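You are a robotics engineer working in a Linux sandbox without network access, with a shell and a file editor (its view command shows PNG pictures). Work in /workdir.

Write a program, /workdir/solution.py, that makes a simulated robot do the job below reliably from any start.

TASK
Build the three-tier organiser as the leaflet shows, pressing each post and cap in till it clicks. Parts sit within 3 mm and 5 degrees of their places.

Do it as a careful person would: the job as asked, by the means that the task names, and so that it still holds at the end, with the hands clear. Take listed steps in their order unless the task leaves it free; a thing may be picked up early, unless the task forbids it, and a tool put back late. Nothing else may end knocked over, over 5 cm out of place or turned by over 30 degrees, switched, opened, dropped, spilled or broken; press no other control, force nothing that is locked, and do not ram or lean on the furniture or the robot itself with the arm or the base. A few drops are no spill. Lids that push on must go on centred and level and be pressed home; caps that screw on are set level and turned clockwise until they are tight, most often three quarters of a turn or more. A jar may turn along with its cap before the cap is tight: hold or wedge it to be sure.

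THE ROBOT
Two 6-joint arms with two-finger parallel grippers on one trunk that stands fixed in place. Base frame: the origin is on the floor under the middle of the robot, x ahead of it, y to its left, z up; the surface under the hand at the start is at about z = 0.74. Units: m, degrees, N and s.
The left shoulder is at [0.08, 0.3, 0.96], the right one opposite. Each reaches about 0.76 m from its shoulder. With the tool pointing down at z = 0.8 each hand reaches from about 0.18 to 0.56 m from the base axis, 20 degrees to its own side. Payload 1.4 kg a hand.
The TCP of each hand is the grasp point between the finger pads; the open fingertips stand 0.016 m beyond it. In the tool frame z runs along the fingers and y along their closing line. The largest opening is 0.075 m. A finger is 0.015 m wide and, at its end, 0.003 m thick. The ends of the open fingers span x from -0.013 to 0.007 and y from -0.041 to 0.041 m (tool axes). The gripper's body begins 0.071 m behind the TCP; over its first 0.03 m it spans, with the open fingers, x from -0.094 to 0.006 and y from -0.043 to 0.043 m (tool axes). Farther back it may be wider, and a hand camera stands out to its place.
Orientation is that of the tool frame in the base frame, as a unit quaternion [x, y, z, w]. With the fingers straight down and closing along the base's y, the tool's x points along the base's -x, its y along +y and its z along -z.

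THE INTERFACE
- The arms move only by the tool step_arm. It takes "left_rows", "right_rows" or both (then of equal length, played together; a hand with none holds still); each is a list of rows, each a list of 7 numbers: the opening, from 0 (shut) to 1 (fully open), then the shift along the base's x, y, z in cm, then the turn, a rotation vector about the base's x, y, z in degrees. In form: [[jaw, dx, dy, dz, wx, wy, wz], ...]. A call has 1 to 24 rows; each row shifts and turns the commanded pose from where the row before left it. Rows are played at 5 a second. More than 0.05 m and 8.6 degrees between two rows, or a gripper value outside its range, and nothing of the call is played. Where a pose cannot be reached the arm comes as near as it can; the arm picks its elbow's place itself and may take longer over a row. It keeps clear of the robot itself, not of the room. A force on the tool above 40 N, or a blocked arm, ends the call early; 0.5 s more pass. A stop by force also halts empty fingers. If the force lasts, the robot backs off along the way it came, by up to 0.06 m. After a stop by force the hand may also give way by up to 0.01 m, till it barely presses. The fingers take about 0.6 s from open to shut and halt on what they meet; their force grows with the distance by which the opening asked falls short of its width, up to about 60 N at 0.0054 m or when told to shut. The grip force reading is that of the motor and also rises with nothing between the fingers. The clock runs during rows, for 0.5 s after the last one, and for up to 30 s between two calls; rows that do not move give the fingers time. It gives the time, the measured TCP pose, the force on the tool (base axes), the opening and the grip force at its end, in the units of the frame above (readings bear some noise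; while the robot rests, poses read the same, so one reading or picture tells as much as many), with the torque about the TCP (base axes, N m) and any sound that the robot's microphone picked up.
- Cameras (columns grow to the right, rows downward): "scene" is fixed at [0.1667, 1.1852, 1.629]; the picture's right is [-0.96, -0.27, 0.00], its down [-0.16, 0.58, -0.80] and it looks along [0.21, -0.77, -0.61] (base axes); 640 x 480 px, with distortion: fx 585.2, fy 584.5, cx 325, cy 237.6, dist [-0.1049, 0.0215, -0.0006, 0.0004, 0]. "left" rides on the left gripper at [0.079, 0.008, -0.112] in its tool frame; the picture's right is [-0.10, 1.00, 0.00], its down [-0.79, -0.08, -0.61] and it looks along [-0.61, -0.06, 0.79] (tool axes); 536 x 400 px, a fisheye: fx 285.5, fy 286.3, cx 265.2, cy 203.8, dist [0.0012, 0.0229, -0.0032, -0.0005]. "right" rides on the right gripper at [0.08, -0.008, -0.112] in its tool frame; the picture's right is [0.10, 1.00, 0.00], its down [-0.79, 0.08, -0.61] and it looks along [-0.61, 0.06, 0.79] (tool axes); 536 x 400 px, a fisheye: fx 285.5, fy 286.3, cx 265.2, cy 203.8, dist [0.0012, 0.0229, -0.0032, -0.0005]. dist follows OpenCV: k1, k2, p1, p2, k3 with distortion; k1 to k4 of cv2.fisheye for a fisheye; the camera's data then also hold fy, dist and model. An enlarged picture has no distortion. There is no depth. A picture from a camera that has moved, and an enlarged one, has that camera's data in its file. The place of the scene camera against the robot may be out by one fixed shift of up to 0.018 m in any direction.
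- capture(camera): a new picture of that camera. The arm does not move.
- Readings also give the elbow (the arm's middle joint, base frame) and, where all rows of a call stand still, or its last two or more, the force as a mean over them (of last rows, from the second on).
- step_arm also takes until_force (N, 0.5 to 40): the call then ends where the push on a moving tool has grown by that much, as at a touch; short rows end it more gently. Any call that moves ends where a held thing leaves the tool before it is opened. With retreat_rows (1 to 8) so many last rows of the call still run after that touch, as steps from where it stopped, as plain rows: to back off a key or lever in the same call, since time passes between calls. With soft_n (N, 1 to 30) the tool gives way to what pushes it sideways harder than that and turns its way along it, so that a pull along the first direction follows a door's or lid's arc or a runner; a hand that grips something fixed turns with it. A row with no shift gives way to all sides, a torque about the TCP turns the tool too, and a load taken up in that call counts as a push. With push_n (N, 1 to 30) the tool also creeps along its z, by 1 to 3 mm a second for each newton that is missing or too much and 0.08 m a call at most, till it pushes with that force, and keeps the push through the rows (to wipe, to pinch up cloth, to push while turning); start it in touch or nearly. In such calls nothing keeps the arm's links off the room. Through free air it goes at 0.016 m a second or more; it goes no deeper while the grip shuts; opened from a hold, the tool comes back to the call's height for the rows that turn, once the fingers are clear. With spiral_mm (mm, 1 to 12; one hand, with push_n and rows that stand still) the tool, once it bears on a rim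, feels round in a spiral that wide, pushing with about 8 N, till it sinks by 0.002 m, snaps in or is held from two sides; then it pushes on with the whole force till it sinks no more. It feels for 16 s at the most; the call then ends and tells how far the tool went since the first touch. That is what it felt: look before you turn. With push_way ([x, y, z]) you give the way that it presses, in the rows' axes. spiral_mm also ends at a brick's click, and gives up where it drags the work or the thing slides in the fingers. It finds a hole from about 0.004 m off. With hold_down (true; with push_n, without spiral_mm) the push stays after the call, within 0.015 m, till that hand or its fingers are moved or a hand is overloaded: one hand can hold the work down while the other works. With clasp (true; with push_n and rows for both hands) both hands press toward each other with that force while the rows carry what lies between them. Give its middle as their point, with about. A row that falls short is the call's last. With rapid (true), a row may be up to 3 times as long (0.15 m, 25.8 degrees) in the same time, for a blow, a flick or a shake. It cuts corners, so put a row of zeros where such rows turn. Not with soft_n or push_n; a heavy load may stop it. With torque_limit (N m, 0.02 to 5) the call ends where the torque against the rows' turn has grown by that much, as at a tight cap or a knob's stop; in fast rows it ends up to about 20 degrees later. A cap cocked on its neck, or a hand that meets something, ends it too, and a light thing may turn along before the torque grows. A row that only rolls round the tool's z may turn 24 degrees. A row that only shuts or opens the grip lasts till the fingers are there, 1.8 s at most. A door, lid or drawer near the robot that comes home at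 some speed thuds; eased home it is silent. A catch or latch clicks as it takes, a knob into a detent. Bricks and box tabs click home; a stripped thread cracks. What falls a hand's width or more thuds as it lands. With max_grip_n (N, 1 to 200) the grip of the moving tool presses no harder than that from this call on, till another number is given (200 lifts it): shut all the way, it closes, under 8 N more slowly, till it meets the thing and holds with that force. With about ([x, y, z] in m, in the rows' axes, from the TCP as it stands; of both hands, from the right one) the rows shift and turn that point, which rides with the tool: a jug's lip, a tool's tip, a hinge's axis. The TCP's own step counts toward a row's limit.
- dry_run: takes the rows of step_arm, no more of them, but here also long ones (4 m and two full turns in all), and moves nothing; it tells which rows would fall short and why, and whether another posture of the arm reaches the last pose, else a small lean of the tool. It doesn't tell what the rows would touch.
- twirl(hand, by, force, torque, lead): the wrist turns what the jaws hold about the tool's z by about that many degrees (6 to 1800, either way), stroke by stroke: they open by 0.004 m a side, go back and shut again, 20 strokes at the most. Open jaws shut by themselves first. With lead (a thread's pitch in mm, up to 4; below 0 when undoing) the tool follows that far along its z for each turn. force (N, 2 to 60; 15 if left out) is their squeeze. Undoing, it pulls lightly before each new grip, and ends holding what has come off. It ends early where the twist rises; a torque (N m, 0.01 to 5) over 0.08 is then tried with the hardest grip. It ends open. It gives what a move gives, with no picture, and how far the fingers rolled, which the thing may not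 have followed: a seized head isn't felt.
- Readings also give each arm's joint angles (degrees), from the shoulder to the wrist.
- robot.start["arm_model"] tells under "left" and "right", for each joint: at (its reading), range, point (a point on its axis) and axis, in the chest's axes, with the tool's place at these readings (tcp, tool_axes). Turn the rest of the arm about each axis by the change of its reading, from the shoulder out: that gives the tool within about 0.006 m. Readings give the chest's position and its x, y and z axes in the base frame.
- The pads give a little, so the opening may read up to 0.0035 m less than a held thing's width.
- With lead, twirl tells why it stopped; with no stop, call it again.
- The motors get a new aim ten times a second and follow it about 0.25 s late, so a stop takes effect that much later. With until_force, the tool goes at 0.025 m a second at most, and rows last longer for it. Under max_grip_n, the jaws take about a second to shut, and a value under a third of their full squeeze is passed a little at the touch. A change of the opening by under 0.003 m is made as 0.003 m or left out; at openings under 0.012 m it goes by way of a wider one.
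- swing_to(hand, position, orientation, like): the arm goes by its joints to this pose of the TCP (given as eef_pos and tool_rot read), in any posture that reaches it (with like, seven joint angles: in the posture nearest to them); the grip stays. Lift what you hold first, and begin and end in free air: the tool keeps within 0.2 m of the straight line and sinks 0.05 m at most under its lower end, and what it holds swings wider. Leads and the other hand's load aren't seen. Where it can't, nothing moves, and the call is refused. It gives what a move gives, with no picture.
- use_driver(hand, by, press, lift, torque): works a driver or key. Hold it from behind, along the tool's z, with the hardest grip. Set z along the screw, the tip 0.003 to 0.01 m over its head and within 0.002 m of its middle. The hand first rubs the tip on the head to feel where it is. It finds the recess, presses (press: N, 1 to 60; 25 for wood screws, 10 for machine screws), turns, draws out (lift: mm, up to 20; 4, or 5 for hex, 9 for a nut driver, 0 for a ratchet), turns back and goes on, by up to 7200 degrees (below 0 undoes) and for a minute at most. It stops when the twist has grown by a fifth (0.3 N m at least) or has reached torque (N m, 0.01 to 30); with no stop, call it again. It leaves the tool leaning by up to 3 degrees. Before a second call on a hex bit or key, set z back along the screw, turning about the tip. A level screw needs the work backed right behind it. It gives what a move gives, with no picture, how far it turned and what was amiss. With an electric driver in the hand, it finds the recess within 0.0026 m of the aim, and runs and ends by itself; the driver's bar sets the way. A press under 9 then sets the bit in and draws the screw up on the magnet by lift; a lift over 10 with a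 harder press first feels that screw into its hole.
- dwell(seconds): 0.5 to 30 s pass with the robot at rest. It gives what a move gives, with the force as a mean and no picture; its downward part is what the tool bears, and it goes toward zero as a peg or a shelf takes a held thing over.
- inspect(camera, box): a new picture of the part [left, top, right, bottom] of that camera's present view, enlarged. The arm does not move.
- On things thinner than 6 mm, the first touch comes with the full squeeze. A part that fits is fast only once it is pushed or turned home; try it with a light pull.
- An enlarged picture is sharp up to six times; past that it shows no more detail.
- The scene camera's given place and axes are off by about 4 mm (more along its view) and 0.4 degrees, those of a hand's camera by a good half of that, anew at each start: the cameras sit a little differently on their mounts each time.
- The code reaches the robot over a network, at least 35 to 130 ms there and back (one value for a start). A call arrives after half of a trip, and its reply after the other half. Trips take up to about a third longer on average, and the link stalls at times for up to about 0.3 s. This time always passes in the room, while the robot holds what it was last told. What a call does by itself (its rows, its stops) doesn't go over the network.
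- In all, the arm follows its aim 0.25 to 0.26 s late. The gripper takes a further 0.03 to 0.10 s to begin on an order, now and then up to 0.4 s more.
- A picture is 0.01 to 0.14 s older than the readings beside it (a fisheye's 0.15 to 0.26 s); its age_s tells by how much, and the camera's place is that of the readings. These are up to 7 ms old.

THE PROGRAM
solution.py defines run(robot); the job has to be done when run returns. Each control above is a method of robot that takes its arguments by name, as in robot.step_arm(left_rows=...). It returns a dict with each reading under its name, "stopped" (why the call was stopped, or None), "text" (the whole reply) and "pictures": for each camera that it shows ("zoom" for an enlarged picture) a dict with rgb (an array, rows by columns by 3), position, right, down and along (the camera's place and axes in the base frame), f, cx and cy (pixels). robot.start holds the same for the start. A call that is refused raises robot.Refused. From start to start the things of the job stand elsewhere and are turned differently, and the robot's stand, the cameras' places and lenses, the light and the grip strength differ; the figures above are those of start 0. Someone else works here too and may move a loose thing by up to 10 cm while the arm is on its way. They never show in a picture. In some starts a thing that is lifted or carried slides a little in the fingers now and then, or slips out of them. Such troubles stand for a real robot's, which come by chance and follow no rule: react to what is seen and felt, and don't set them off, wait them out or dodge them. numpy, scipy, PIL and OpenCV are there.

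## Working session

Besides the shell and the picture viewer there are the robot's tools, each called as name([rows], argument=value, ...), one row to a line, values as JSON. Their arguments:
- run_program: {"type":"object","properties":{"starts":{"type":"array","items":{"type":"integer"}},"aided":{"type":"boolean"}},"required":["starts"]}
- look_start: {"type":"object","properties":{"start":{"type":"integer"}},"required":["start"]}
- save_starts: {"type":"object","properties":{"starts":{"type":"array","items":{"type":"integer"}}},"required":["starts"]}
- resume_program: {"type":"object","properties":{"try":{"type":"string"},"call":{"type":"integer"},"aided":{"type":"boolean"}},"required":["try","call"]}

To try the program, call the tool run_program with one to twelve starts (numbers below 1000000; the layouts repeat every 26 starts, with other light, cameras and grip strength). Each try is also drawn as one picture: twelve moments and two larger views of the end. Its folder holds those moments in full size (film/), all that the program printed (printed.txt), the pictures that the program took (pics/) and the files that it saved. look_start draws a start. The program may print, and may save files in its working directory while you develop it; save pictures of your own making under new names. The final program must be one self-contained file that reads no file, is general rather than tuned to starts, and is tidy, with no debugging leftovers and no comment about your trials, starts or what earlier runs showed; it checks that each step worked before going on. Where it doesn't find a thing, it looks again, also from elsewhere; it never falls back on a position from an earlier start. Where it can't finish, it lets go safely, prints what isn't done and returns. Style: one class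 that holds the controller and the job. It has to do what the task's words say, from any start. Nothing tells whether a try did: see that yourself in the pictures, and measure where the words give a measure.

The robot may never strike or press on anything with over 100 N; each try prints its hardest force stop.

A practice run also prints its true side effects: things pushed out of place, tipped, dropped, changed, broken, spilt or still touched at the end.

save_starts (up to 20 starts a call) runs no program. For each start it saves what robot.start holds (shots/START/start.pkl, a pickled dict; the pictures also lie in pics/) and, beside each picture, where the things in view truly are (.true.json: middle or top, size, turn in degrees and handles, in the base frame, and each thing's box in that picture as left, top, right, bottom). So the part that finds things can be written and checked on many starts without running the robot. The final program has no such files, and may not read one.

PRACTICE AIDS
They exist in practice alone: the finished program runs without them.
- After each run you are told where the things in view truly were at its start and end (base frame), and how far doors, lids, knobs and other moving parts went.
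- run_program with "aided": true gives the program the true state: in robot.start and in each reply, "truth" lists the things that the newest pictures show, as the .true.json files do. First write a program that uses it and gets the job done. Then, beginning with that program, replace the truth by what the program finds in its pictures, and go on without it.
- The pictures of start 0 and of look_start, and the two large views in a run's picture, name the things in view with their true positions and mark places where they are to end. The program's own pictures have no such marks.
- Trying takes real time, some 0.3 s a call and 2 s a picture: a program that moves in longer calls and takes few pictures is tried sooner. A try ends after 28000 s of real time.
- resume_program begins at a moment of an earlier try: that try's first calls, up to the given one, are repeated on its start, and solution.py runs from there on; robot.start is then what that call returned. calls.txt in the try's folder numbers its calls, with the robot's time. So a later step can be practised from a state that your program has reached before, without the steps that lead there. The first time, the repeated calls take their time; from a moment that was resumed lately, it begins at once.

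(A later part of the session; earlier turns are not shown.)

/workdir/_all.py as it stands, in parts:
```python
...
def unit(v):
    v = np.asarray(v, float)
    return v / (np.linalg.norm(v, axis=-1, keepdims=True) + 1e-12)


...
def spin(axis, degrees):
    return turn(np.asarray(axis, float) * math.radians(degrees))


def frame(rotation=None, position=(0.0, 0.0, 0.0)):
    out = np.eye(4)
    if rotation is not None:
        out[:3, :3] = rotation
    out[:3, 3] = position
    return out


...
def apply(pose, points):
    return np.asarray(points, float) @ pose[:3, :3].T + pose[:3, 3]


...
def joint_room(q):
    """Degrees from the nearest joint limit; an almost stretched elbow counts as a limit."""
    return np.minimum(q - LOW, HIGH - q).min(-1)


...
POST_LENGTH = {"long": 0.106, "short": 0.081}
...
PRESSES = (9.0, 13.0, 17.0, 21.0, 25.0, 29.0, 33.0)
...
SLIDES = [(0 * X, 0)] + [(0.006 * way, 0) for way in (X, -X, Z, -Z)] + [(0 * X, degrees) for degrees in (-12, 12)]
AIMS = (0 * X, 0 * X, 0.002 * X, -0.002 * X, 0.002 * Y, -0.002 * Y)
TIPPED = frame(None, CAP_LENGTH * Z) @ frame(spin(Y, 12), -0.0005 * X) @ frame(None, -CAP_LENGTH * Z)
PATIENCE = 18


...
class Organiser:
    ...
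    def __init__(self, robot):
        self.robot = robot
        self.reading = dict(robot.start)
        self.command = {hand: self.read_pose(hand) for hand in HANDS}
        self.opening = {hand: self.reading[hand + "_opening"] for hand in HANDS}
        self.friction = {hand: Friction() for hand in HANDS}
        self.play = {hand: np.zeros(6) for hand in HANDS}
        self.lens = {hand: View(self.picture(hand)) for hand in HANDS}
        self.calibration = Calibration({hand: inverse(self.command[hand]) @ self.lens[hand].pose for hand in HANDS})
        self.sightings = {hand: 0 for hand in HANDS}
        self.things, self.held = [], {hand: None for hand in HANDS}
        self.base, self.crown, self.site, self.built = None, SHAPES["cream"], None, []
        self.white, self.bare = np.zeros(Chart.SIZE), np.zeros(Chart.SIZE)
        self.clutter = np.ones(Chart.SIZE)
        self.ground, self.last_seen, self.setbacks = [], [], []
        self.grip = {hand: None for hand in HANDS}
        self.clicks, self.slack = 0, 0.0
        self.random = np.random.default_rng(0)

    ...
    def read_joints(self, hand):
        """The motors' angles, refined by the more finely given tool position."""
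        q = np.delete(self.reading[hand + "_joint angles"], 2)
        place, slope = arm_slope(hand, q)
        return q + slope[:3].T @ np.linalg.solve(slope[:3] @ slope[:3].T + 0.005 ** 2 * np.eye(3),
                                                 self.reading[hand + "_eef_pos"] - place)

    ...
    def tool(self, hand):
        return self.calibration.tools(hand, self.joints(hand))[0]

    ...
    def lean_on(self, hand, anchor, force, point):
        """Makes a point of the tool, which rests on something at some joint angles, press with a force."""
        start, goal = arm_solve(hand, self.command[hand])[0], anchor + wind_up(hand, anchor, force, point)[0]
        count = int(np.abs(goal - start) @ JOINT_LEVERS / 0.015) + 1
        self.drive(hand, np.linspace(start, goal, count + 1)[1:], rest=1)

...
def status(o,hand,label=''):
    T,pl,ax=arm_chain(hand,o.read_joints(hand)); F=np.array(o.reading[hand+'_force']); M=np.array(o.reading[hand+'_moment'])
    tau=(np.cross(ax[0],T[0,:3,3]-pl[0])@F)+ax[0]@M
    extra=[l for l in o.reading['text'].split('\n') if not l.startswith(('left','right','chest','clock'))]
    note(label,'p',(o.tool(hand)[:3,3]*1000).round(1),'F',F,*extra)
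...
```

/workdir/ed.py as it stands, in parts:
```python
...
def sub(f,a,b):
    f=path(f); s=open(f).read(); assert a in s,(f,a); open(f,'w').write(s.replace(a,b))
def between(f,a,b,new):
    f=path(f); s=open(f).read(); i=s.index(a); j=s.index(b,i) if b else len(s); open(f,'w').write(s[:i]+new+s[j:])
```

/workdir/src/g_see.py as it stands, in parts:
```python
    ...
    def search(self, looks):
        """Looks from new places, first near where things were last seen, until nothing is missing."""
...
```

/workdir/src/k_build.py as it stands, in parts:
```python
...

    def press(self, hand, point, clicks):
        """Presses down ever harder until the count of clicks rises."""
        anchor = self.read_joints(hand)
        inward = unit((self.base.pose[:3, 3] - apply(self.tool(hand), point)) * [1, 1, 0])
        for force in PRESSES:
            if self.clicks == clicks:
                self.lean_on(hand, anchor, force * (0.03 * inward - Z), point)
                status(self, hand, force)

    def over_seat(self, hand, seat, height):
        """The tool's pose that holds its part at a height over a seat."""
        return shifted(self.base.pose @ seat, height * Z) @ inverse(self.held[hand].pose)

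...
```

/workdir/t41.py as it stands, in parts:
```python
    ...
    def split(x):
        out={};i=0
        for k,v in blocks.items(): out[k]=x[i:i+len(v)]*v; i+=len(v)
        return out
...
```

```bash
cd /workdir && cat src/j_handle.py src/h_move.py
```

```text
    # ------------------------------------------------------------ taking and setting down

    def close_look(self, hand, shape, pose, margin):
        low, high = shape.bounds()
        return self.zoom(hand, apply(pose, np.stack(np.meshgrid(*zip(low, high)), -1).reshape(-1, 3)), margin)

    def relocate(self, hand, part, reach):
        """Measures a loose part anew from where the hand is, and tries whether it rests in another way."""
        if part.kind in TRAYS:
            return self.sight_tray(hand, self.capture(hand), part, reach)
        view, camera = self.close_look(hand, part.shape, part.pose, reach + 0.004), self.camera(hand)
        if view is None:
            return False
        guesses = [part.pose] + (part.other_poses() if reach > 0.007 and not self.in_holder(part) else [])
        height = np.interp(np.linalg.norm((part.middle - arm_base(hand))[:2]), [0.5, 0.7], [0.0015, 0.004])
        fits = [fit_part(view, part.shape, inverse(camera) @ guess, resting_prior(guess, reach, 10, height, 1.5),
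                         reach, self.in_the_way(hand, part)) for guess in guesses]
        fit = max(fits, key=lambda f: max(f.score + 0.08, 0.62) if f is fits[0] else f.score)
        note("relocate", part.kind, part.attitude, round(fits[0].score, 2), fits.index(fit), round(fit.score, 2), round(fit.count), ((camera @ fit.pose) - part.pose)[:3, 3] * 1000)
        if fit.score < 0.48 or fit.count < 18:
            return False
        self.locate(hand, part, fit.pose)
        return True

    def confirm(self, hand, part, reach):
        """Makes sure that a loose part is where it is thought to be; if not, it has to be searched for."""
        if not self.relocate(hand, part, reach):
            if part is self.base:
                self.doubt_base()
            else:
                self.forget(part)
            raise Trouble(f"the {NAMES[part.kind]} is not where it was")

    def doubt_base(self):
        self.base.doubtful = True
        self.last_seen.append(self.base.middle)

    def holds(self, hand):
        return self.reading[hand + "_opening"] > 0.45 * self.grip[hand].width

    def inspect_load(self, hand, reach=0.006):
        """Measures how the held part sits in the fingers; tells whether it could be made out."""
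        part, mount = self.held[hand], self.calibration.camera_in_tool(hand)
        if not self.holds(hand):
            raise Trouble(f"the {NAMES[part.kind]} has left the fingers")
        view = self.close_look(hand, part.shape, self.tool(hand) @ part.pose, reach + 0.004)
        others, best = self.in_the_way(hand, part), None
        for shift, degrees in SLIDES:
            guess = frame(spin(Y, degrees), shift) @ part.pose
            prior = held_prior(guess, [0.004, 0.001, 0.004], [1.5, 6.0, 1.5])
            fit = (fit_tray(view, part.kind, inverse(mount) @ guess, prior, reach, others) if part.kind in TRAYS
                   else fit_part(view, part.shape, inverse(mount) @ guess, prior, reach, others))
            best = fit if best is None or fit.score > best.score + 0.03 else best
            if best.score > 0.55:
                break
        note("load", part.kind, round(best.score, 2), round(best.count), (mount @ best.pose @ inverse(part.pose))[:3, 3] * 1000, np.degrees(turn_of(mount @ best.pose @ inverse(part.pose))))
        if best.score > 0.4:
            part.pose = mount @ best.pose
        return best.score > 0.4

    def pick(self, move):
        hand, part, grasp = move.hand, move.part, move.grasp
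        self.park(OTHER[hand])
        self.set_opening(hand, grasp.opening)
        relative = inverse(part.pose) @ move.pick
        hover = max(HOVER, apply(part.pose, LENGTH.get(part.kind, 0.0) * Z)[2] - move.pick[2, 3] + 0.022)
        self.approach(hand, shifted(move.pick, hover * Z))
        for height, reach in ((hover - 0.012, 0.014), (0.024, 0.005)):
            self.confirm(hand, part, reach)
            goal = part.pose @ relative
            distance, angle = apart(goal, move.pick)
            if distance > 0.02 or angle > 12:
                raise Trouble(f"the {NAMES[part.kind]} has moved")
            self.settle(hand, shifted(goal, height * Z), across=0.0016, along=0.004)
        self.creep(hand, shifted(goal, 0.005 * Z), 0.012)
        for _ in range(3):
            self.nudge(hand, goal, np.zeros(3), touching=True)
            miss = (self.tool(hand) - goal)[:3, 3]
            if miss[2] < 0.0015:
                break
        note("settled", miss * 1000)
        if miss[2] > 0.006 or abs(miss @ goal[:3, 1]) > 0.006:
            raise Trouble(f"the fingers did not get round the {NAMES[part.kind]}")
        seat = inverse(self.tool(hand)) @ part.pose
        width = self.set_opening(hand, 0.0)
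        note("width", width, self.reading[hand + "_gripper_force"])
        if not 0.45 * grasp.width < width < grasp.width + 0.003:
            self.set_opening(hand, grasp.opening)
            raise Trouble(f"the fingers did not shut on the {NAMES[part.kind]}")
        self.things.remove(part)
        self.held[hand], self.grip[hand] = part, grasp
        slip = apply(seat, relative[:3, 3]) * [1, 0, 1]
        part.pose = shifted(inverse(grasp.pose), slip + grasp.draw * Y)
        self.lift(hand, HOVER)
        self.inspect_load(hand)

    def release(self, hand):
        part = self.held[hand]
        part.pose = self.tool(hand) @ part.pose
        self.held[hand] = None
        self.set_opening(hand, self.grip[hand].opening)
        return part

    def withdraw(self, hand):
        self.nudge(hand, shifted(self.tool(hand), 0.008 * Z), np.zeros(3), touching=True)
        self.lift(hand, HOVER - 0.008)
        self.relax(hand)

    def lay_down(self, move):
        hand, part, target = move.hand, move.part, move.place @ inverse(move.grasp.pose)
        self.approach(hand, shifted(target @ inverse(part.pose), 0.04 * Z))
        self.inspect_load(hand)
        goal = target @ inverse(part.pose)
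        self.settle(hand, shifted(goal, 0.012 * Z), across=0.003, along=0.003)
        self.glide(hand, shifted(goal, -0.002 * Z), 0.004, touching=True)
        for _ in range(2):
            if (self.tool(hand) - goal)[2, 3] > 0.001:
                self.nudge(hand, shifted(goal, -0.002 * Z), np.zeros(3), touching=True)
        self.ease(hand, np.zeros(3))
        self.release(hand)
        part.pose, part.sighting = target, None
        part.come_to_rest()
        self.things.append(part)
        if part.kind in TRAYS:
            self.calibration.place_tray(part.kind, target)
        self.withdraw(hand)
        self.confirm(hand, part, 0.01)

    # ------------------------------------------------------------ keeping clear

    def arm_balls(self, hand, path, opening, load=None):
        """Centres (n, m, 3) and radii of balls that fill the forearm, the gripper and its load."""
        balls = gripper_balls(hand, round(opening, 3)).copy()
        balls[:, 3] += 0.035 * np.linalg.norm(balls[:, :3] - FINGERTIP * Z, axis=1)
        if load:
            part = part_balls(load.kind)
            balls = np.vstack([balls, np.column_stack([apply(load.pose, part[:, :3]), part[:, 3]])])
        tools = self.calibration.tools(hand, path)
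        centres = balls[:, :3] @ tools[:, :3, :3].transpose(0, 2, 1) + tools[:, None, :3, 3]
        elbow, wrist, hub, outward = self.calibration.links(hand, path)
        arm = [(elbow + share * (wrist - elbow), 0.05) for share in (0.4, 0.6, 0.8, 1.0)]
        arm += [(hub + 0.052 * outward, 0.042), (hub + 0.075 * outward, 0.042),
                ((hub + wrist) / 2 + 0.04 * outward, 0.045)]
        return (np.concatenate([centres, np.stack([centre for centre, _ in arm], 1)], 1),
                np.r_[balls[:, 3], [radius for _, radius in arm]])

    def room(self, centres, radii, apart_from=(), horizon=0.04):
        """How far each ball is from the nearest thing on the table, up to a horizon."""
        gaps = np.where(centres[:, 2] < TABLE + 0.3, self.clutter[Chart.cells(centres)], 1.0) - radii
        for thing in self.things:
            if thing not in apart_from:
                local = apply(inverse(thing.pose), centres)
                low, high = thing.shape.bounds()
                near = np.maximum(low - local, local - high).max(1) < radii + horizon
                gaps[near] = np.minimum(gaps[near], thing.shape.gap(local[near]) - radii[near])
        return np.minimum(gaps, horizon)

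    def clearance(self, hand, path, opening, load=None, apart_from=(), other_arm=False):
        """The least distance between the arm and the room for each joint vector."""
        centres, radii = self.arm_balls(hand, np.reshape(path, (-1, 6)), opening, load)
        count, radii = len(centres), np.tile(radii, len(centres))
        centres = centres.reshape(-1, 3)
        gaps = np.minimum(self.room(centres, radii, apart_from), centres[:, 2] - radii - TABLE)
        near = centres[:, 0] < 0.28
        gaps[near] = np.minimum(gaps[near], CHEST.gap(centres[near]) - radii[near])
        if other_arm:
            other = OTHER[hand]
            theirs, sizes = self.arm_balls(other, self.joints(other)[None], self.opening[other], self.held[other])
            gaps = np.minimum(gaps, cKDTree(theirs[0]).query(centres, distance_upper_bound=0.2)[0] - radii - 0.055)
        return gaps.reshape(count, -1).min(1)

    def rise(self, hand, q, height):
        """Joint vectors that lift the tool straight up from a posture, as far as the arm can."""
        tool = self.calibration.tools(hand, q[None])[0]
        path = self.calibration.solve(hand, np.array([shifted(tool, i * height / 5 * Z) for i in range(1, 6)]))
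        return np.vstack([q, path[np.cumprod(joint_room(path) > min(joint_room(q), 0) - 2) * height > 0]])

    def lift(self, hand, height):
        self.follow(hand, self.rise(hand, self.joints(hand), height), rest=1)

    def route(self, hand, goal):
        """Joint vectors from where the arm is to a goal, arching over what is in the way."""
        start = self.joints(hand)
        ends = self.clearance(hand, [start, goal], self.opening[hand], self.held[hand], other_arm=True)
        ways = [(height, np.array([0, -back, fold, 0, 0, 0.0])) for height in (0.0, 0.04, 0.08) for back, fold in ARCHES]
        ways += zip(self.random.uniform(0, 0.1, 60), self.random.normal([0, -15, 0, 0, 0, 0], [18, 12, 14, 18, 18, 10], (60, 6)))
        best, best_spare = None, -1.0
        for height, detour in ways:
            up, down = (self.rise(hand, q, height * (gap < 0.035)) for q, gap in zip((start, goal), ends))
            share = 0.5 - 0.5 * np.cos(np.linspace(0, math.pi, 120))[:, None]
            arch = up[-1] + share * (down[-1] - up[-1]) + np.sin(math.pi * share) ** 0.7 * detour
            path = np.clip(np.vstack([up, arch, down[::-1]]), np.min([LOW, start, goal], 0), np.max([HIGH, start, goal], 0))
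            way = np.r_[0, np.cumsum(np.abs(np.diff(path, axis=0)) @ JOINT_LEVERS)]
            marks = np.linspace(0, way[-1], int(way[-1] / 0.02) + 3)
            path = np.column_stack([np.interp(marks, way, column) for column in path.T])
            growth = 0.1 * np.maximum(marks - height, 0)
            need = np.minimum(0.025, np.minimum(ends[0] + growth, ends[1] + growth[::-1]) - 0.003)
            gaps = self.clearance(hand, path, self.opening[hand], self.held[hand], other_arm=True)
            spare = np.where(gaps > np.minimum(need, 0.008), gaps - need, -1.0).min()
            if spare > best_spare:
                keep = (np.arange(len(path)) % (2 if self.held[hand] else 3) == 1) | (gaps < 0.025)
                keep[0], keep[-2:] = False, True
                best, best_spare = path[keep], spare
            if spare >= 0:
                break
        if best is None:
            raise Trouble(f"the {hand} arm has no free way")
        return best

    def travel(self, hand, goal):
        if np.abs(goal - self.joints(hand)).max() > 1.0:
            self.follow(hand, self.route(hand, goal), rest=1)

    def approach(self, hand, pose):
        goal = self.calibration.solve(hand, pose[None])[0]
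        if joint_room(goal) < -6:
            raise Trouble(f"the {hand} arm cannot reach there")
        self.travel(hand, goal)

    def park(self, hand):
        self.travel(hand, PARKED)
```

```bash
cd /workdir && cat src/i_plan.py src/ee_grasps.py
```

```text
    # ------------------------------------------------------------ planning

    def reaches(self, hand, kind, poses, building=False):
        """For each grasp, the tool's poses at a part in any of some poses, and what each would cost."""
        grasps = np.array([grasp.pose for grasp in GRASPS[kind]])
        turned = (np.array(poses)[:, None] @ symmetries(kind)).reshape(-1, 4, 4)
        tools = turned[None] @ grasps[:, None]
        flat = tools.reshape(-1, 4, 4)
        cost = np.full(len(flat), np.inf)
        halves = np.repeat([grasp.opening / 2 + 0.003 for grasp in GRASPS[kind]], len(turned))
        lowest = (flat[:, 2, 3] - np.abs(flat[:, 2, 1]) * halves
                  + (flat[:, 2, [0, 2]] @ np.array(GRIPPER_OUTLINE).T).min(1))
        fit = (flat[:, 2, 2] < -0.3) & (lowest > TABLE - 0.001)
        q = self.calibration.solve(hand, flat[fit])
        above = [frame(None, (0.035 if building else HOVER) * Z) @ flat[fit]]
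        above += [outlooks(kind, flat[fit], poses[0][:3, 3])] if building else []
        cost[fit] = np.max([strain(q)] + [strain(self.calibration.solve(hand, poses)) for poses in above], 0)
        if building and kind in LENGTH:
            cost[fit] += pressing_cost(hand, q)
        for failed_hand, failed in self.setbacks:
            near = np.linalg.norm(flat[:, :3, 3] - failed[:3, 3], axis=1) < 0.045
            alike = (flat[:, :3, :3] * failed[:3, :3]).sum((1, 2)) > 1 + 2 * math.cos(math.radians(20))
            cost += near * (0.3 + 1.5 * (hand == failed_hand) * alike)
        return tools, cost.reshape(tools.shape[:2])

    def free_reach(self, hand, part, grasp, tools, costs, limit):
        """The cheapest of some tool poses that the gripper can come down to and shut at, with its cost."""
        best, best_cost = None, limit
        for index in np.argsort(costs):
            if costs[index] >= best_cost:
                break
            path = self.calibration.solve(hand, np.array([shifted(tools[index], h * Z) for h in (0, 0.02, 0.045)]))
            centres, radii = self.arm_balls(hand, path, grasp.opening)
            centres, radii = centres.reshape(-1, 3), np.tile(radii, 3)
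            shut, sizes = self.arm_balls(hand, path[:1], 0.0)
            own = part.shape.gap(apply(grasp.pose @ inverse(tools[index]), centres)) - radii
            gap = min(self.room(centres, radii, (part,), 0.01).min(), self.room(shut[0], sizes, (part,), 0.01).min(),
                      own.min() + 0.003, self.clearance(hand, path, grasp.opening, None, self.things).min() + 0.002)
            cost = costs[index] + (max(0.007 - gap, 0) / 0.004) ** 2
            if gap > 0.001 - self.slack and cost < best_cost:
                best, best_cost = tools[index], cost
        return best, best_cost

    def plan(self, part, targets, building, limit=np.inf):
        """The best way to bring a part to one of some poses without setting it down; None if there is none."""
        best = None
        for hand in HANDS:
            picks, pick_costs = self.reaches(hand, part.kind, [part.pose])
            if np.isinf(pick_costs).all():
                continue
            places, place_costs = self.reaches(hand, part.kind, targets, building)
            own = np.array([g.cost if g.firm or not building else np.inf for g in GRASPS[part.kind]])
            bounds = own + pick_costs.min(1) + place_costs.min(1)
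            for i in np.argsort(bounds):
                if bounds[i] >= limit:
                    break
                grasp, spare = GRASPS[part.kind][i], limit - own[i]
                pick, cost = self.free_reach(hand, part, grasp, picks[i], pick_costs[i], spare - place_costs[i].min())
                if pick is not None:
                    place, more = self.free_reach(hand, part, grasp, places[i], place_costs[i], spare - cost)
                    if place is not None:
                        limit = own[i] + cost + more
                        best = Move(hand, part, grasp, pick, place, limit, building)
        return best

    def on_table(self, points, margin):
        """Whether points lie within the part of the table that things were found on."""
        hull = cv2.convexHull(np.float32(self.ground))
        return all(cv2.pointPolygonTest(hull, (float(p[0]), float(p[1])), True) > margin for p in points)

    def spacing(self, kind, pose, apart_from, horizon):
        """How far a part in some pose would be from the nearest other thing."""
        balls = part_balls(kind)
        return self.room(apply(pose, balls[:, :3]), balls[:, 3], apart_from, horizon).min()

    def neighbours(self, kind):
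        """The other loose parts that lie close to a part of this kind, the nearest first."""
        gaps = {thing: min(thing.shape.gap(apply(inverse(thing.pose) @ part.pose, part_balls(kind)[:, :3])).min()
                           for part in self.all(kind))
                for thing in self.things if thing.kind in SEAT_HEIGHT and thing.kind != kind}
        return sorted((thing for thing in gaps if gaps[thing] < 0.04), key=gaps.get)

    def free_spots(self, part, count):
        """Resting poses for a part on free stretches of the table, each with a cost for crowding."""
        spots = []
        for _ in range(12 * count):
            x, y, yaw = self.random.uniform([0.24, -0.62, 0], [0.66, 0.62, 360])
            attitude = "lying"
            if part.kind == "cap":
                attitude = self.random.choice([part.attitude.replace("nosed", "lying"), "upright", "lying", "propped"])
            pose = resting_pose(part.kind, attitude, x, y, yaw)
            if part.attitude == "inverted" and attitude != "inverted":
                pose = resting_pose(part.kind, "lying", x, y, yaw) @ TIPPED
            points = apply(pose, part_balls(part.kind)[:, :3])
            if not self.on_table(points[:4] if part.kind in TRAYS else points[:2], 0.004 if part.kind in TRAYS else 0.02):
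                continue
            gap = self.spacing(part.kind, pose, (part,), 0.05)
            if gap > 0.018 and site_gap(self.site, points).min() > SITE_MARGIN + 0.015:
                spots.append((pose, (0.05 - gap) * 30))
                if len(spots) == count:
                    break
        return spots

    def seats(self, kind):
        """Poses, in the cream tray's frame, that still wait for a part of this kind."""
        seats = [frame(None, spot + SEAT_HEIGHT[kind] * Z) for spot in ([0 * Z] if kind in TRAYS else SOCKETS)]
        return [seat for seat in seats if all(apart(seat, part.pose)[0] > 0.005 for part in self.built)]

    def targets(self, part):
        return [self.site] if part is self.base else [self.site @ seat for seat in self.seats(part.kind)]

    @contextlib.contextmanager
    def foreseeing(self, part, pose=None, peers=False):
        """Within this, a part has been laid down in some pose, and the organiser is built up to it."""
        things, start = self.things, part.pose
        if part is not self.base:
            tower, order = Thing("cream", self.site), list(SEAT_HEIGHT)
            tower.shape, below = self.base.shape, order[:order.index(part.kind)]
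            for kind in below + [part.kind] * peers:
                for seat in self.seats(kind):
                    tower.shape = tower.shape.joined(SHAPES[kind], seat[:3, 3])
            self.things = [tower] + [t for t in things if t is not self.base and t.kind not in below]
        if pose is not None:
            part.pose = pose
            part.come_to_rest()
        try:
            yield
        finally:
            self.things, part.pose = things, start

    def plan_by_stages(self, part, limit=np.inf):
        """The first of two moves that bring a part to its place by way of the table."""
        best = None
        for pose, crowding in self.free_spots(part, 90):
            first = self.plan(part, [pose], False, limit - crowding - 1.0)
            if first:
                with self.foreseeing(part, pose):
                    second = self.plan(part, self.targets(part), part is not self.base, limit - crowding - first.cost)
                if second:
                    best, limit = first, first.cost + second.cost + crowding
        if best:
            best.cost = limit
        return best

    def plan_rescue(self):
        """A move that fetches a part which the growing organiser would cut off."""
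        for part in self.things:
            if part.kind in SEAT_HEIGHT and not part.vetted:
                part.vetted = True
                now = self.plan(part, [part.pose], False)
                with self.foreseeing(part, peers=True):
                    later = now and self.plan(part, [part.pose], False, now.cost + 4.0)
                move = now and not later and (self.plan_by_stages(part) or self.plan_aside(part))
                if move:
                    return move
        return None

    def plan_aside(self, part):
        """A move that puts a part on a free spot, best where it is easy to take again."""
        best, limit = None, np.inf
        for pose, crowding in self.free_spots(part, 60):
            awkward = crowding + 12 * min(np.linalg.norm(pose[:2, 3] - [0.42, 0.25 * side]) for side in (-1, 1))
            move = self.plan(part, [pose], False, limit - awkward)
            if move:
                best, limit = move, move.cost + awkward
        return best

    def plan_release(self, hand):
        """A move that puts what a hand holds on a free spot, or a tray back where it stood."""
        part, grasp = self.held[hand], self.grip[hand]
        index, best, limit = GRASPS[part.kind].index(grasp), None, np.inf
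        spots = self.free_spots(part, 80) + ([(self.calibration.tray(part.kind), 0.0)] if part.kind in TRAYS else [])
        for pose, crowding in spots:
            far = crowding + 4 * np.linalg.norm(pose[:2, 3] - [0.42, 0.25 * SIDE[hand]])
            tools, costs = self.reaches(hand, part.kind, [shifted(pose, 0.005 * Z)])
            place, cost = self.free_reach(hand, part, grasp, tools[index], costs[index], limit - far)
            if place is not None:
                best, limit = Move(hand, part, grasp, None, place, cost), cost + far
        return best

    def in_the_site(self, site):
        return [thing for thing in self.things if thing.kind in LENGTH and not self.in_holder(thing)
                and site_gap(site, apply(thing.pose, part_balls(thing.kind)[:, :3])).min() < SITE_MARGIN]

    def in_holder(self, post):
        return any(np.linalg.norm(apply(holder.pose, HOLDER_HOLES)[:, :2] - post.pose[:2, 3], axis=1).min() < 0.012
                   for holder in self.things if holder.kind == "holder") and post.attitude == "upright"

    def choose_site(self):
        """Where to build: both arms must reach all four sockets, and little should be in the way."""
        fixed = [thing for thing in self.things if thing is self.base or thing.kind in LENGTH]
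        sites = [self.base.pose] + [tray_on_table("cream", x, y, yaw) for x in np.arange(0.33, 0.55, 0.012)
                                    for y in np.arange(-0.12, 0.121, 0.015) for yaw in range(0, 180, 15)]
        rated = []
        for site in sites:
            sockets = apply(site, SOCKETS)
            far = np.array([np.linalg.norm((sockets - arm_base(hand))[:, :2], axis=1).max() for hand in HANDS])
            rated.append((((np.maximum(far - 0.5, 0) / 0.035) ** 2).sum() + (site is not self.base.pose) * 1.0, site))
        best, limit = self.base.pose, np.inf
        for cost, site in sorted(rated, key=lambda pair: pair[0]):
            if cost >= limit:
                break
            if site is not self.base.pose:
                if not self.on_table(apply(site, SOCKETS), 0.0):
                    continue
                gap = self.spacing("cream", site, fixed, 0.04)
                cost += ((0.04 - gap) / 0.02) ** 2 if gap > 0.012 else np.inf
            cost += 1.2 * len(self.in_the_site(site))
            if cost < limit:
                best, limit = site, cost
        return best


# ---------------------------------------------------------------- ways to take a part

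class Grasp:
    """A pose of the tool in a part's frame; only a firm grasp is good enough to build with.
    The tool may stand off to one side, so that the closing fingers draw the part that far towards it."""

    def __init__(self, pose, width, opening, cost, firm=True, draw=0.0):
        self.pose, self.draw = pose @ frame(None, draw * Y), draw
        self.width, self.opening, self.cost, self.firm = width, opening, cost, firm


class Move:
    """One hand takes a part by a grasp and sets it down; pick and place are the tool's poses."""

    def __init__(self, hand, part, grasp, pick, place, cost, building=False):
        self.hand, self.part, self.grasp, self.pick, self.place = hand, part, grasp, pick, place
        self.cost, self.building = cost, building


def leaning(lean, point, way, bite):
    """The tool over a point, leaning in the x-z plane, with its fingertips that far past the point along a way."""
    rotation = spin(Y, 180 + lean)
    tips = np.array([[0.007, 0, FINGERTIP], [-0.005, 0, FINGERTIP]]) @ rotation.T
    depth = ((tips @ way).max() - bite) / (rotation[:, 2] @ way)
    return frame(rotation, np.asarray(point) - depth * rotation[:, 2])


FIRM_PRESS = 27.0
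POST_BITES = ((0.011, 0.034, 0.0), (0.007, 0.034, 0.3), (0.007, 0.027, 0.8), (0.005, 0.027, 1.5),
              (0.003, 0.027, 3.0), (0.004, 0.023, 4.0))


def post_grasps(kind):
    """With a positive lean the post's top points to the camera's side, where its collar is clear of the fingers.
    Further grasps take a post askew by its end, to fetch it from the edge of the arm's reach, or by a peg,
    to draw it away from something that it lies against."""
    below_collar = POST_LENGTH[kind] - TOP_PEG - COLLAR
    grasps = []
    for lean in (35, 42, 48, 54, 60, 68, 78, 90, 105, 120, 130, -52, -60, -68, -78, -90, -105, -120, -128):
        across = -np.sign(lean) * X
        heights = [below_collar - 0.016 if 0 < lean < 80 else PEG + 0.022]
        heights += [PEG + 0.009, below_collar - 0.009] if abs(lean) in (90, 68, 105) else []
        for height, (bite, opening, extra) in itertools.product(heights, POST_BITES):
            cost = extra + min(((abs(lean) - 52) / 15) ** 2, 1.3) + (lean < 0) + 0.5 * (height != heights[0])
            grasps.append(Grasp(leaning(lean, height * Z, across, bite), 2 * BODY_RADIUS, opening, cost,
                                bite > 0.006 and abs(lean) < 70 and height == heights[0]))
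    for lean, swing in itertools.product((38, 45, -135, -142), (0, -14, 14, -28, 28)):
        end = frame(spin(X, swing), (below_collar - 0.006 if lean > 0 else PEG + 0.007) * Z)
        grasps.append(Grasp(end @ leaning(lean, 0 * Z, -np.sign(lean) * X, 0.006), 0.022 + abs(swing) / 4000, 0.038,
                            3.0 + abs(swing) / 7, False))
    for lean, draw in itertools.product((90, 105, 120, -60, -75, -90), (-0.004, 0.004)):
        peg = (0.005 if lean > 0 else POST_LENGTH[kind] - 0.004) * Z
        grasps.append(Grasp(leaning(lean, peg, -np.sign(lean) * X, 0.004), 2 * PEG_RADIUS, 0.021, 4.0, False, draw))
    return grasps


def cap_grasps():
    grasps = []
    middle = (CAP_PEG + 0.006) * Z
    for lean in (0, 12, 24, 34, 42, 50, 58, 90, 132, 137, 150, 180, -12, -24, -34, -44, -54, -90, -145, -150):
        steep = abs(abs(lean) - 90) > 42
        way = -Z * np.sign(90 - abs(lean)) if steep else -np.sign(lean) * X
        pose = leaning(lean, middle, way, 0.005 if abs(lean) < 48 else 0.007)
        grasps += [Grasp(pose, 2 * KNOB_RADIUS, opening, (lean / 40) ** 2 / 2 + extra, abs(lean) < 60)
                   for opening, extra in ((0.038, 0.0), (0.029, 1.5))]
    return grasps


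def tray_grasps():
    """Grasps of a wall, one finger inside the tray; and of a socket from outside, to fetch a tray from afar."""
    grasps = []
    for yaw, wall, spots in ((0, WALLS[1] * Y, (0, 0.02, 0.04, 0.058)), (90, WALLS[0] * X, (0, 0.012, 0.025))):
        for spot in {*spots, *(-s for s in spots)}:
            for flip in (0, 180):
                for lean in (0, 12, 24, 34, 42, 50, -12, -24):
                    floor = FLOOR + (0.006 if abs(lean) < 30 else 0.009)
                    pose = leaning(lean, [spot, 0, WALL_HEIGHT - 0.006], -Z, WALL_HEIGHT - 0.006 - floor)
                    cost = (lean / 35) ** 2 + abs(spot) * 15 + (0.4 if yaw else 0.0)
                    grasps.append(Grasp(frame(spin(Z, yaw + flip), wall) @ pose, WALL, 0.022, cost))
    for socket, inward in zip(SOCKETS[:2], (-135, -45)):
        for swing, lean in itertools.product((0, -12, 12), (-41, -46, -51)):
            pose = frame(spin(Z, inward + swing), socket) @ leaning(lean, 0.017 * Z, X, 0.005 if swing else 0.0065)
            grasps.append(Grasp(pose, 2 * KNOB_RADIUS, 0.036, 2.5 + abs(swing) / 15, False))
    return grasps


GRASPS = {"cap": cap_grasps(), **{kind: post_grasps(kind) for kind in POST_LENGTH},
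          **dict.fromkeys(TRAYS, tray_grasps())}


def symmetries(kind):
    """The turns about its axis that leave a part as it was."""
    angles = np.radians([0, 180] if kind in TRAYS else np.arange(0, 360, 9))
    return frames(spins(Z, angles), np.zeros(3))


def outlooks(kind, tools, middle):
    """For tool poses that hold a part on its seat, those from which the camera sees the seat past the part."""
    closing = tools[:, :3, 1]
    inward = unit(((middle - tools[:, :3, 3]) * closing).sum(1)[:, None] * closing * [1, 1, 0])
    return frames(tools[:, :3, :3], tools[:, :3, 3] + 0.039 * Z + (0.07 * inward if kind in TRAYS else 0.0))


def strain(q):
    """How awkward postures are; those at the joints' limits are ruled out."""
    room = joint_room(q)
    cost = (np.maximum(12 - room, 0) / 8) ** 2 + ((q[:, 4] - 90) / 70) ** 2 + (q[:, 5] / 200) ** 2
    return np.where(room > 1, cost + (np.maximum(60 - q[:, 2], 0) / 35) ** 2, np.inf)


def pressing_cost(hand, q):
    """How far the commands that press a part home from some postures would lead out of the arm's range."""
    pressed = q + wind_up(hand, q, -FIRM_PRESS * Z)
    poses = arm_chain(hand, pressed)[0]
    gaps = [CHEST.gap(poses[:, :3, :3] @ ball[:3] + poses[:, :3, 3]) - ball[3] for ball in BULGES]
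    return np.maximum(-joint_room(pressed), 0) + (np.minimum(np.min(gaps, 0), 0) / 0.008) ** 2
```

```bash
cd /workdir && python3 - <<'E'
import glob,re
n=0
for f in sorted(glob.glob('runs/0[23][06789]_start*/notes.txt')):
    L=open(f).read().split('\n')
    last=None
    for i,l in enumerate(L):
        if l.startswith('height'):
            last=i; n+=1
        if l.startswith('MISSED') and last is not None:
            h=[float(x) for x in re.search(r'\[(.*?)\]',L[last]).group(1).split()]
            if max(h)<4.5: print(f,i,L[last],'|',L[i-2][:90],'|',L[i-1][:120])
print(n)
E
cat src/g_see.py | head -120; grep -n "def come_to_rest" -A22 src/e_world.py; grep -n "def resting_pose" -B12 -A16 src/e_world.py
```

```text
runs/026_start43/notes.txt 98 height [0.32] [ 0.31 -0.68] | 29.0 p [293.3  36.7 799.9] F [-0.4 -1.1 12.5] | 33.0 p [293.3  36.7 799.9] F [ 0.1  0.2 12.2]
runs/028_start36/notes.txt 134 height [2.52] [0.48 0.16] | 29.0 p [ 389.8 -106.   792.9] F [ 0.5  0.  25.8] | REMARK 296 stopped in row 3 (right hand): the arm was blocked; the commanded pose is now the measured one
714

    # ------------------------------------------------------------ seeing

    def picture(self, name):
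        return self.reading["pictures"][name]

    def capture(self, hand):
        self.reading["pictures"] = self.call("capture", camera=hand)["pictures"]
        view = View(self.picture(hand))
        rows, columns = np.mgrid[:view.height, :view.width]
        view.usable[np.hypot(columns - view.centre[0], rows - view.centre[1]) > 1.08 * view.focal[0]] = 0
        self.lens[hand] = view
        return view

    def zoom(self, hand, points, margin=0.008):
        """An enlarged picture of points in the base frame; None if the camera cannot see there."""
        lens = self.lens[hand]
        points = apply(inverse(self.camera(hand)), np.reshape(points, (-1, 3)))
        pixels = lens.project(points)
        pad = lens.focal[0] * margin / np.linalg.norm(points, axis=1).min()
        size = np.array([lens.width, lens.height])
        low, high = np.clip(pixels.min(0) - pad, 0, size), np.clip(pixels.max(0) + pad, 0, size)
        if (high - low).min() < 8:
            return None
        grow = np.maximum(70 - (high - low), 0) / 2
        box = np.r_[np.maximum(low - grow, 0), np.minimum(high + grow, size)]
        self.reading["pictures"] = self.call("inspect", camera=hand, box=[int(v) for v in box])["pictures"]
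        return View(self.picture("zoom"))

    def in_the_way(self, hand, *apart_from):
        """Shapes that can hide something, with their poses in the hand's camera."""
        into = inverse(self.camera(hand))
        in_camera = inverse(self.calibration.camera_in_tool(hand))
        others = [(gripper_shape(self.reading[hand + "_opening"]), in_camera)]
        if self.held[hand] and self.held[hand] not in apart_from:
            others.append((self.held[hand].shape, in_camera @ self.held[hand].pose))
        return others + [(thing.shape, into @ thing.pose) for thing in self.things if thing not in apart_from]

    def find_fingers(self, hand):
        """Measures where the camera sits against the fingers."""
        opening = self.reading[hand + "_opening"]
        view = self.zoom(hand, apply(self.tool(hand), [[0.007, side * (opening / 2 + 0.02), z]
                                                       for side in (-1, 1) for z in (FINGERTIP, -0.035)]))
        shape, mount = gripper_shape(opening), self.calibration.mounts[hand]
        shape.boxes = shape.boxes[:0]
        fit = Fit(view, shape, inverse(mount), spread(0.003, 0.2), 0.008, -np.ones(3))
        note("fingers", hand, round(fit.score, 2), (mount @ fit.pose)[:3, 3] * 1000)
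        if fit.score > 0.5:
            self.calibration.finger_shift[hand] = (mount @ fit.pose)[:3, 3]
        return fit.score > 0.5

    def colours(self, hand, view):
        """Colour maps of a picture; the gripper and what it holds are marked as unusable."""
        for shape, pose in self.in_the_way(hand, *self.things):
            view.usable[silhouette(view, shape, pose, 0.003)] = 0
        chart = Chart(view, self.camera(hand), TABLE)
        points = Chart.points(TABLE)
        likely = chart.seen & (np.abs(points[..., 0] - 0.5) < 0.2) & (np.abs(points[..., 1]) < 0.6)
        likely = likely if likely.sum() > min(300, 0.3 * chart.seen.sum()) else chart.seen
        if likely.sum() < 50:
            return None
        table = np.zeros(view.usable.shape, bool)
        table[tuple(np.round(chart.pixels[likely]).astype(int).T[::-1])] = True
        red = np.log((view.rgb[..., 0] + 8) / (view.rgb[..., 1] + 8))
        warm = np.percentile(red[table], 75)
        return colour_maps(view, table & (np.abs(red - warm) < 0.05))

    def all(self, kind):
        return [thing for thing in self.things if thing.kind == kind]

    def thing(self, kind):
        return next(iter(self.all(kind)), None)

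    def top_tray(self):
        return [part.kind for part in [self.base] + self.built if part.kind in TRAYS][-1]

    def forget(self, thing):
        self.things.remove(thing)
        self.last_seen.append(thing.middle)

    def locate(self, hand, thing, seen):
        """Takes a thing's pose from what a hand's camera sees, and keeps the sighting for better calibrations."""
        thing.sighting = hand, self.joints(hand), seen
        thing.pose = self.camera(hand) @ seen
        return thing

    def add(self, thing):
        self.things.append(thing)
        half = np.array(FOOTPRINT[thing.kind]) / 2 if thing.kind not in LENGTH else np.zeros(2)
        self.ground += [(thing.middle + thing.pose[:3, :2] @ (half * [i, j]))[:2] for i in (-1, 1) for j in (-1, 1)]
        return thing

    def shown_share(self, hand, view, thing, twin=None):
        """How much of a thing's edges the picture can show."""
        pose = inverse(self.camera(hand)) @ thing.pose
        shown = view.outline(thing.shape, pose, self.in_the_way(hand, thing, twin))[4].sum()
        return shown / thing.shape.edges(inverse(pose)[:3, 3])[3].sum()

    def sight_tray(self, hand, view, tray, reach):
        """Fits a tray that rests on the table and lets the calibration learn from it; tells whether it was found."""
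        camera, q = self.camera(hand), self.joints(hand)
        start = inverse(camera) @ tray.pose
        distance = np.linalg.norm(start[:3, 3])
        if distance > TRAY_RANGE:
            return False
        tilt = 0.6 if self.sightings[hand] > 3 else 3.0
        fit = fit_tray(view, tray.kind, start, resting_prior(tray.pose, 0.015, 6, 0.004 * tilt, tilt), reach,
                       self.in_the_way(hand, tray), self.crown if tray is self.base and self.built else None)
        note("sight", tray.kind, round(fit.score, 2), round(fit.count), (self.camera(hand) @ fit.pose - tray.pose)[:3, 3] * 1000)
        found = camera @ fit.pose
        glimpse = fit.count > 40 and fit.score > 0.57 and apart(found, tray.pose)[0] < 0.007 and reach < 0.009
        if not glimpse and (fit.score < np.interp(distance, [0.35, 0.5], [0.48, 0.57]) or fit.count < 90):
            return False
        if angle_between(found[:3, 2], Z) > 3 * tilt + 1:
            return False
        if not self.calibration.observe(hand, q, tray.kind, fit):
            self.calibration.place_tray(tray.kind, found)
            if not self.calibration.observe(hand, q, tray.kind, fit):
                if fit.score < 0.65 or fit.count < 250:
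                    return False
35:    def come_to_rest(self):
36-        """Takes the pose that the part falls into when it is let go over the table."""
37-        self.pose = resting_pose(self.kind, self.attitude, *self.middle[:2], self.heading)
38-
39-    def other_poses(self):
40-        """Poses of a post or cap that could be mistaken for its present one."""
41-        if self.kind == "cap":
42-            return [cap.pose for cap in likenesses("cap", *self.middle[:2], self.heading)]
43-        return [self.pose @ frame(spin(Y, 180), LENGTH[self.kind] * Z)]
44-
45-
46-def resting_pose(kind, attitude, x, y, yaw, floor=TABLE):
47-    """A part at rest with its middle over (x, y). A lying one points its top towards yaw, and so does
48-    a cap that is propped on its peg or nosed over onto the chamfer of its knob."""
49-    if kind in TRAYS:
50-        return tray_on_table(kind, x, y, yaw)
51-    if kind == "holder" or attitude == "upright":
52-        return frame(spin(Z, yaw), (x, y, floor))
53-    if attitude == "inverted":
54-        return frame(spin(Z, yaw) @ spin(Y, 180), (x, y, floor + LENGTH[kind]))
55-    slope, height = CAP_RESTS[attitude] if kind == "cap" else POST_RESTS[kind]
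56-    rotation = spin(Z, yaw) @ spin(Y, 90 - slope)
57-    return frame(rotation, np.array([x, y, floor + height]) - rotation @ Z * LENGTH[kind] / 2)
34-
35-    def come_to_rest(self):
36-        """Takes the pose that the part falls into when it is let go over the table."""
37-        self.pose = resting_pose(self.kind, self.attitude, *self.middle[:2], self.heading)
38-
39-    def other_poses(self):
40-        """Poses of a post or cap that could be mistaken for its present one."""
41-        if self.kind == "cap":
42-            return [cap.pose for cap in likenesses("cap", *self.middle[:2], self.heading)]
43-        return [self.pose @ frame(spin(Y, 180), LENGTH[self.kind] * Z)]
44-
45-
46:def resting_pose(kind, attitude, x, y, yaw, floor=TABLE):
47-    """A part at rest with its middle over (x, y). A lying one points its top towards yaw, and so does
48-    a cap that is propped on its peg or nosed over onto the chamfer of its knob."""
49-    if kind in TRAYS:
50-        return tray_on_table(kind, x, y, yaw)
51-    if kind == "holder" or attitude == "upright":
52-        return frame(spin(Z, yaw), (x, y, floor))
53-    if attitude == "inverted":
54-        return frame(spin(Z, yaw) @ spin(Y, 180), (x, y, floor + LENGTH[kind]))
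55-    slope, height = CAP_RESTS[attitude] if kind == "cap" else POST_RESTS[kind]
56-    rotation = spin(Z, yaw) @ spin(Y, 90 - slope)
57-    return frame(rotation, np.array([x, y, floor + height]) - rotation @ Z * LENGTH[kind] / 2)
58-
59-
60-def likenesses(kind, x, y, yaw):
61-    """The resting parts that a cap-like or post-like patch may turn out to be."""
62-    if kind == "cap":
```

```bash
cd /workdir && cat t56.py; python3 - <<'E'
import glob,re,numpy as np
rows=[]
for f in sorted(glob.glob('runs/0[23][089]_start*/notes.txt')):
    if '/020' in f: continue
    cur=None
    for l in open(f):
        m=re.match(r'move BUILD (\w+) (\w+) cost (\S+) beta (\S+) pick .* place \[(.*)\]',l)
        if m:
            q=[float(x) for x in m.group(5).split()]; cur=(m.group(1),float(m.group(4)),q)
        elif l.startswith('move'): cur=None
        elif l.startswith('height') and cur and cur[0] in('long','short','cap'):
            a=re.findall(r'\[(.*?)\]',l); h=float(a[0]); e=[float(x) for x in a[1].split()]
            q=cur[2]; lean=180-q[1]-q[2]-q[3]
            rows.append((cur[0],cur[1],np.sin(np.radians(lean))*np.sin(np.radians(q[4])),h>4.5,np.hypot(*e)))
for kind in('long','short','cap'):
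  for neg in(0,1):
    for lo in np.arange(-1,1,0.2):
        r=[x for x in rows if x[0]==kind and (x[1]<0)==neg and lo<=x[2]<lo+0.2]
        if r: print(kind,'neg' if neg else 'pos',round(lo,1),len(r),sum(x[3] for x in r),'max lateral when in',round(max([x[4] for x in r if not x[3]]+[0]),1))
E
grep -n "^PEG\|PEG *=\|TOP_PEG\b.*=" src/b_shapes.py | head; grep -n "POST_RESTS *=" -A2 src/*.py; grep -n "def attitude" -A14 src/e_world.py
```

```text
import glob,re,sys,collections,numpy as np
rows=[]
for r in sys.argv[1:]:
  for d in sorted(glob.glob(f'runs/{int(r):03d}_start*')):
    cur=None
    for l in open(d+'/notes.txt'):
        if l.startswith('move'):
            m=re.match(r'move BUILD (\w+) (\w+) cost ([\d.]+) beta (-?\d+) pick \[(.*?)\] place \[(.*?)\]',l)
            cur=m and dict(d=d[5:],kind=m[1],hand=m[2],beta=int(m[4]),q=np.array(m[6].split(),float),miss=0,h=[],e=[])
            if cur: rows.append(cur)
        elif cur and l.startswith('MISSED'): cur['miss']+=1
        elif cur and l.startswith('height'): cur['h'].append(l.strip())
        elif cur and l.startswith('entry'): cur['e'].append(l.strip())
st=collections.defaultdict(lambda:[0,0,0])
for x in rows:
    if not x['h']: continue
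    lean=180-x['q'][1]-x['q'][2]-x['q'][3]
    key=(x['kind'] if x['kind'] in('long','short','cap') else 'tray', 'out' if lean>30 else 'in' if lean<-30 else 'side' if abs(x['q'][4]-90)>25 else 'down')
    st[key][0]+=1; st[key][1]+=x['miss']>0; st[key][2]+=x['miss']
    if x['miss']: print(x['d'],x['kind'],x['hand'],x['beta'],x['q'],'lean',lean,'miss',x['miss'],x['e'][0],x['h'][0],'|',x['h'][-1])
for k in sorted(st): print(k,st[k])
long pos -0.4 41 0 max lateral when in 2.1
long pos -0.2 35 0 max lateral when in 2.8
long pos -0.0 28 12 max lateral when in 3.2
long pos 0.2 1 0 max lateral when in 5.4
long neg 0.6 45 12 max lateral when in 2.6
long neg 0.8 20 3 max lateral when in 2.0
short pos -0.4 22 0 max lateral when in 2.9
short pos -0.2 72 0 max lateral when in 2.8
short pos -0.0 28 0 max lateral when in 1.8
short pos 0.2 2 0 max lateral when in 1.0
short neg 0.2 2 0 max lateral when in 1.3
short neg 0.4 1 0 max lateral when in 0.9
short neg 0.6 4 0 max lateral when in 0.9
short neg 0.8 11 4 max lateral when in 2.2
cap pos -0.2 4 0 max lateral when in 1.0
cap pos -0.0 3 0 max lateral when in 2.0
cap pos 0.2 1 0 max lateral when in 1.4
cap neg -0.0 2 0 max lateral when in 0.5
cap neg 0.2 48 0 max lateral when in 1.5
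cap neg 0.4 59 0 max lateral when in 1.7
cap neg 0.6 14 0 max lateral when in 2.0
5:PEG, PEG_RADIUS, BODY_RADIUS, KNOB_RADIUS = 0.014, 0.006, 0.0095, 0.0115
6:TOP_PEG, COLLAR = 0.012, 0.004
src/e_world.py:12:POST_RESTS = {"short": (1.4, 0.0102), "long": (1.0, 0.0102)}
src/e_world.py-13-
src/e_world.py-14-
27:    def attitude(self):
28-        up = self.pose[2, 2]
29-        return ATTITUDES[np.searchsorted([-0.8, -0.25, 0.25, 0.8], up)]
30-
31-    @property
32-    def heading(self):
33-        return yaw_of(self.pose if self.attitude in ("upright", "inverted") else self.pose @ frame(spin(Y, -90)))
34-
35-    def come_to_rest(self):
36-        """Takes the pose that the part falls into when it is let go over the table."""
37-        self.pose = resting_pose(self.kind, self.attitude, *self.middle[:2], self.heading)
38-
39-    def other_poses(self):
40-        """Poses of a post or cap that could be mistaken for its present one."""
41-        if self.kind == "cap":
```

```bash
cd /workdir && cat ed.py && python3 - <<'E'
from ed import *
sub('f_control','AIMS = (0 * X, 0 * X, 0.002 * X, -0.002 * X, 0.002 * Y, -0.002 * Y)\n','AIMS = ((0, 0), (-0.001, 0), (0.002, 0), (-0.002, 0), (0, 0.002), (0, -0.002))\n')
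sub('f_control','PATIENCE = 18\n','RAISED = frame(spin(Y, -15))\nPATIENCE = 18\n')
sub('f_control','self.clicks, self.slack = 0, 0.0','self.clicks, self.unclicked, self.slack = 0, [], 0.0')
sub('i_plan','''        """A move that puts what a hand holds on a free spot, or a tray back where it stood."""
''','''        """A move that puts what a hand holds on a free spot, or a tray back where it stood.
        A post is let go with its top raised where the gripper would otherwise meet the table."""
''')
sub('i_plan','''        for pose, crowding in spots:
            far =''','''        spots += [(pose @ RAISED, crowding + 3.0) for pose, crowding in spots if part.kind in POST_LENGTH]
        for pose, crowding in spots:
            far =''')
sub('ee_grasps','''    """How far the commands that press a part home from some postures would lead out of the arm's range."""
''','''    """How far the commands that press a part home from some postures would lead out of the arm's range,
    and how much of the push would fall on the softest joint of the wrist."""
''')
sub('ee_grasps','''    return np.maximum(-joint_room(pressed), 0) + (np.minimum(np.min(gaps, 0), 0) / 0.008) ** 2''',
'''    lean = (180 - q[:, 1:4].sum(1)) / 60
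    return np.maximum(-joint_room(pressed), 0) + (np.minimum(np.min(gaps, 0), 0) / 0.008) ** 2 + lean ** 4''')
between('k_build','    def press(self, hand, point, clicks):','    def over_seat','''    def press(self, hand, point, clicks):
        """Presses down ever harder until so many clicks have been heard."""
        anchor = self.read_joints(hand)
        inward = unit((self.base.pose[:3, 3] - apply(self.tool(hand), point)) * [1, 1, 0])
        for force in PRESSES:
            if self.clicks < clicks:
                self.lean_on(hand, anchor, force * (0.03 * inward - Z), point)
                status(self, hand, force)

''')
print(open('src/k_build.py').read()[:1500])
E
```

```text
import os
def path(f): return f if os.path.exists(f) else f'/workdir/src/{f}.py'
def sub(f,a,b):
    f=path(f); s=open(f).read(); assert a in s,(f,a); open(f,'w').write(s.replace(a,b))
def between(f,a,b,new):
    f=path(f); s=open(f).read(); i=s.index(a); j=s.index(b,i) if b else len(s); open(f,'w').write(s[:i]+new+s[j:])

    # ------------------------------------------------------------ building

    def record(self, kind, seat):
        """Adds a part to the model of the organiser."""
        self.built.append(Thing(kind, frame(None, seat[:3, 3])))
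        self.base.shape = self.base.shape.joined(SHAPES[kind], seat[:3, 3])
        self.crown = (Shape() if kind in TRAYS else self.crown).joined(SHAPES[kind], seat[:3, 3])
        self.calibration.loosen_tray("cream", 0.001, 0.4)
        self.slack = 0.0

    def sight_base(self, hand, reach):
        return self.sight_tray(hand, self.capture(hand), self.base, reach)

    def press(self, hand, point, clicks):
        """Presses down ever harder until so many clicks have been heard."""
        anchor = self.read_joints(hand)
        inward = unit((self.base.pose[:3, 3] - apply(self.tool(hand), point)) * [1, 1, 0])
        for force in PRESSES:
            if self.clicks < clicks:
                self.lean_on(hand, anchor, force * (0.03 * inward - Z), point)
                status(self, hand, force)

    def over_seat(self, hand, seat, height):
        """The tool's pose that holds its part at a height over a seat."""
        return shifted(self.base.pose @ seat, height * Z) @ inverse(self.held[hand].pose)

    def seat_error(self, hand, seat):
        """How far the held part's peg, or each of its sockets, is from its place."""
        part = self.held[hand]
        points = SOCKETS if part.kind in TRAYS else np.zeros((1, 3))
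        return appl
```

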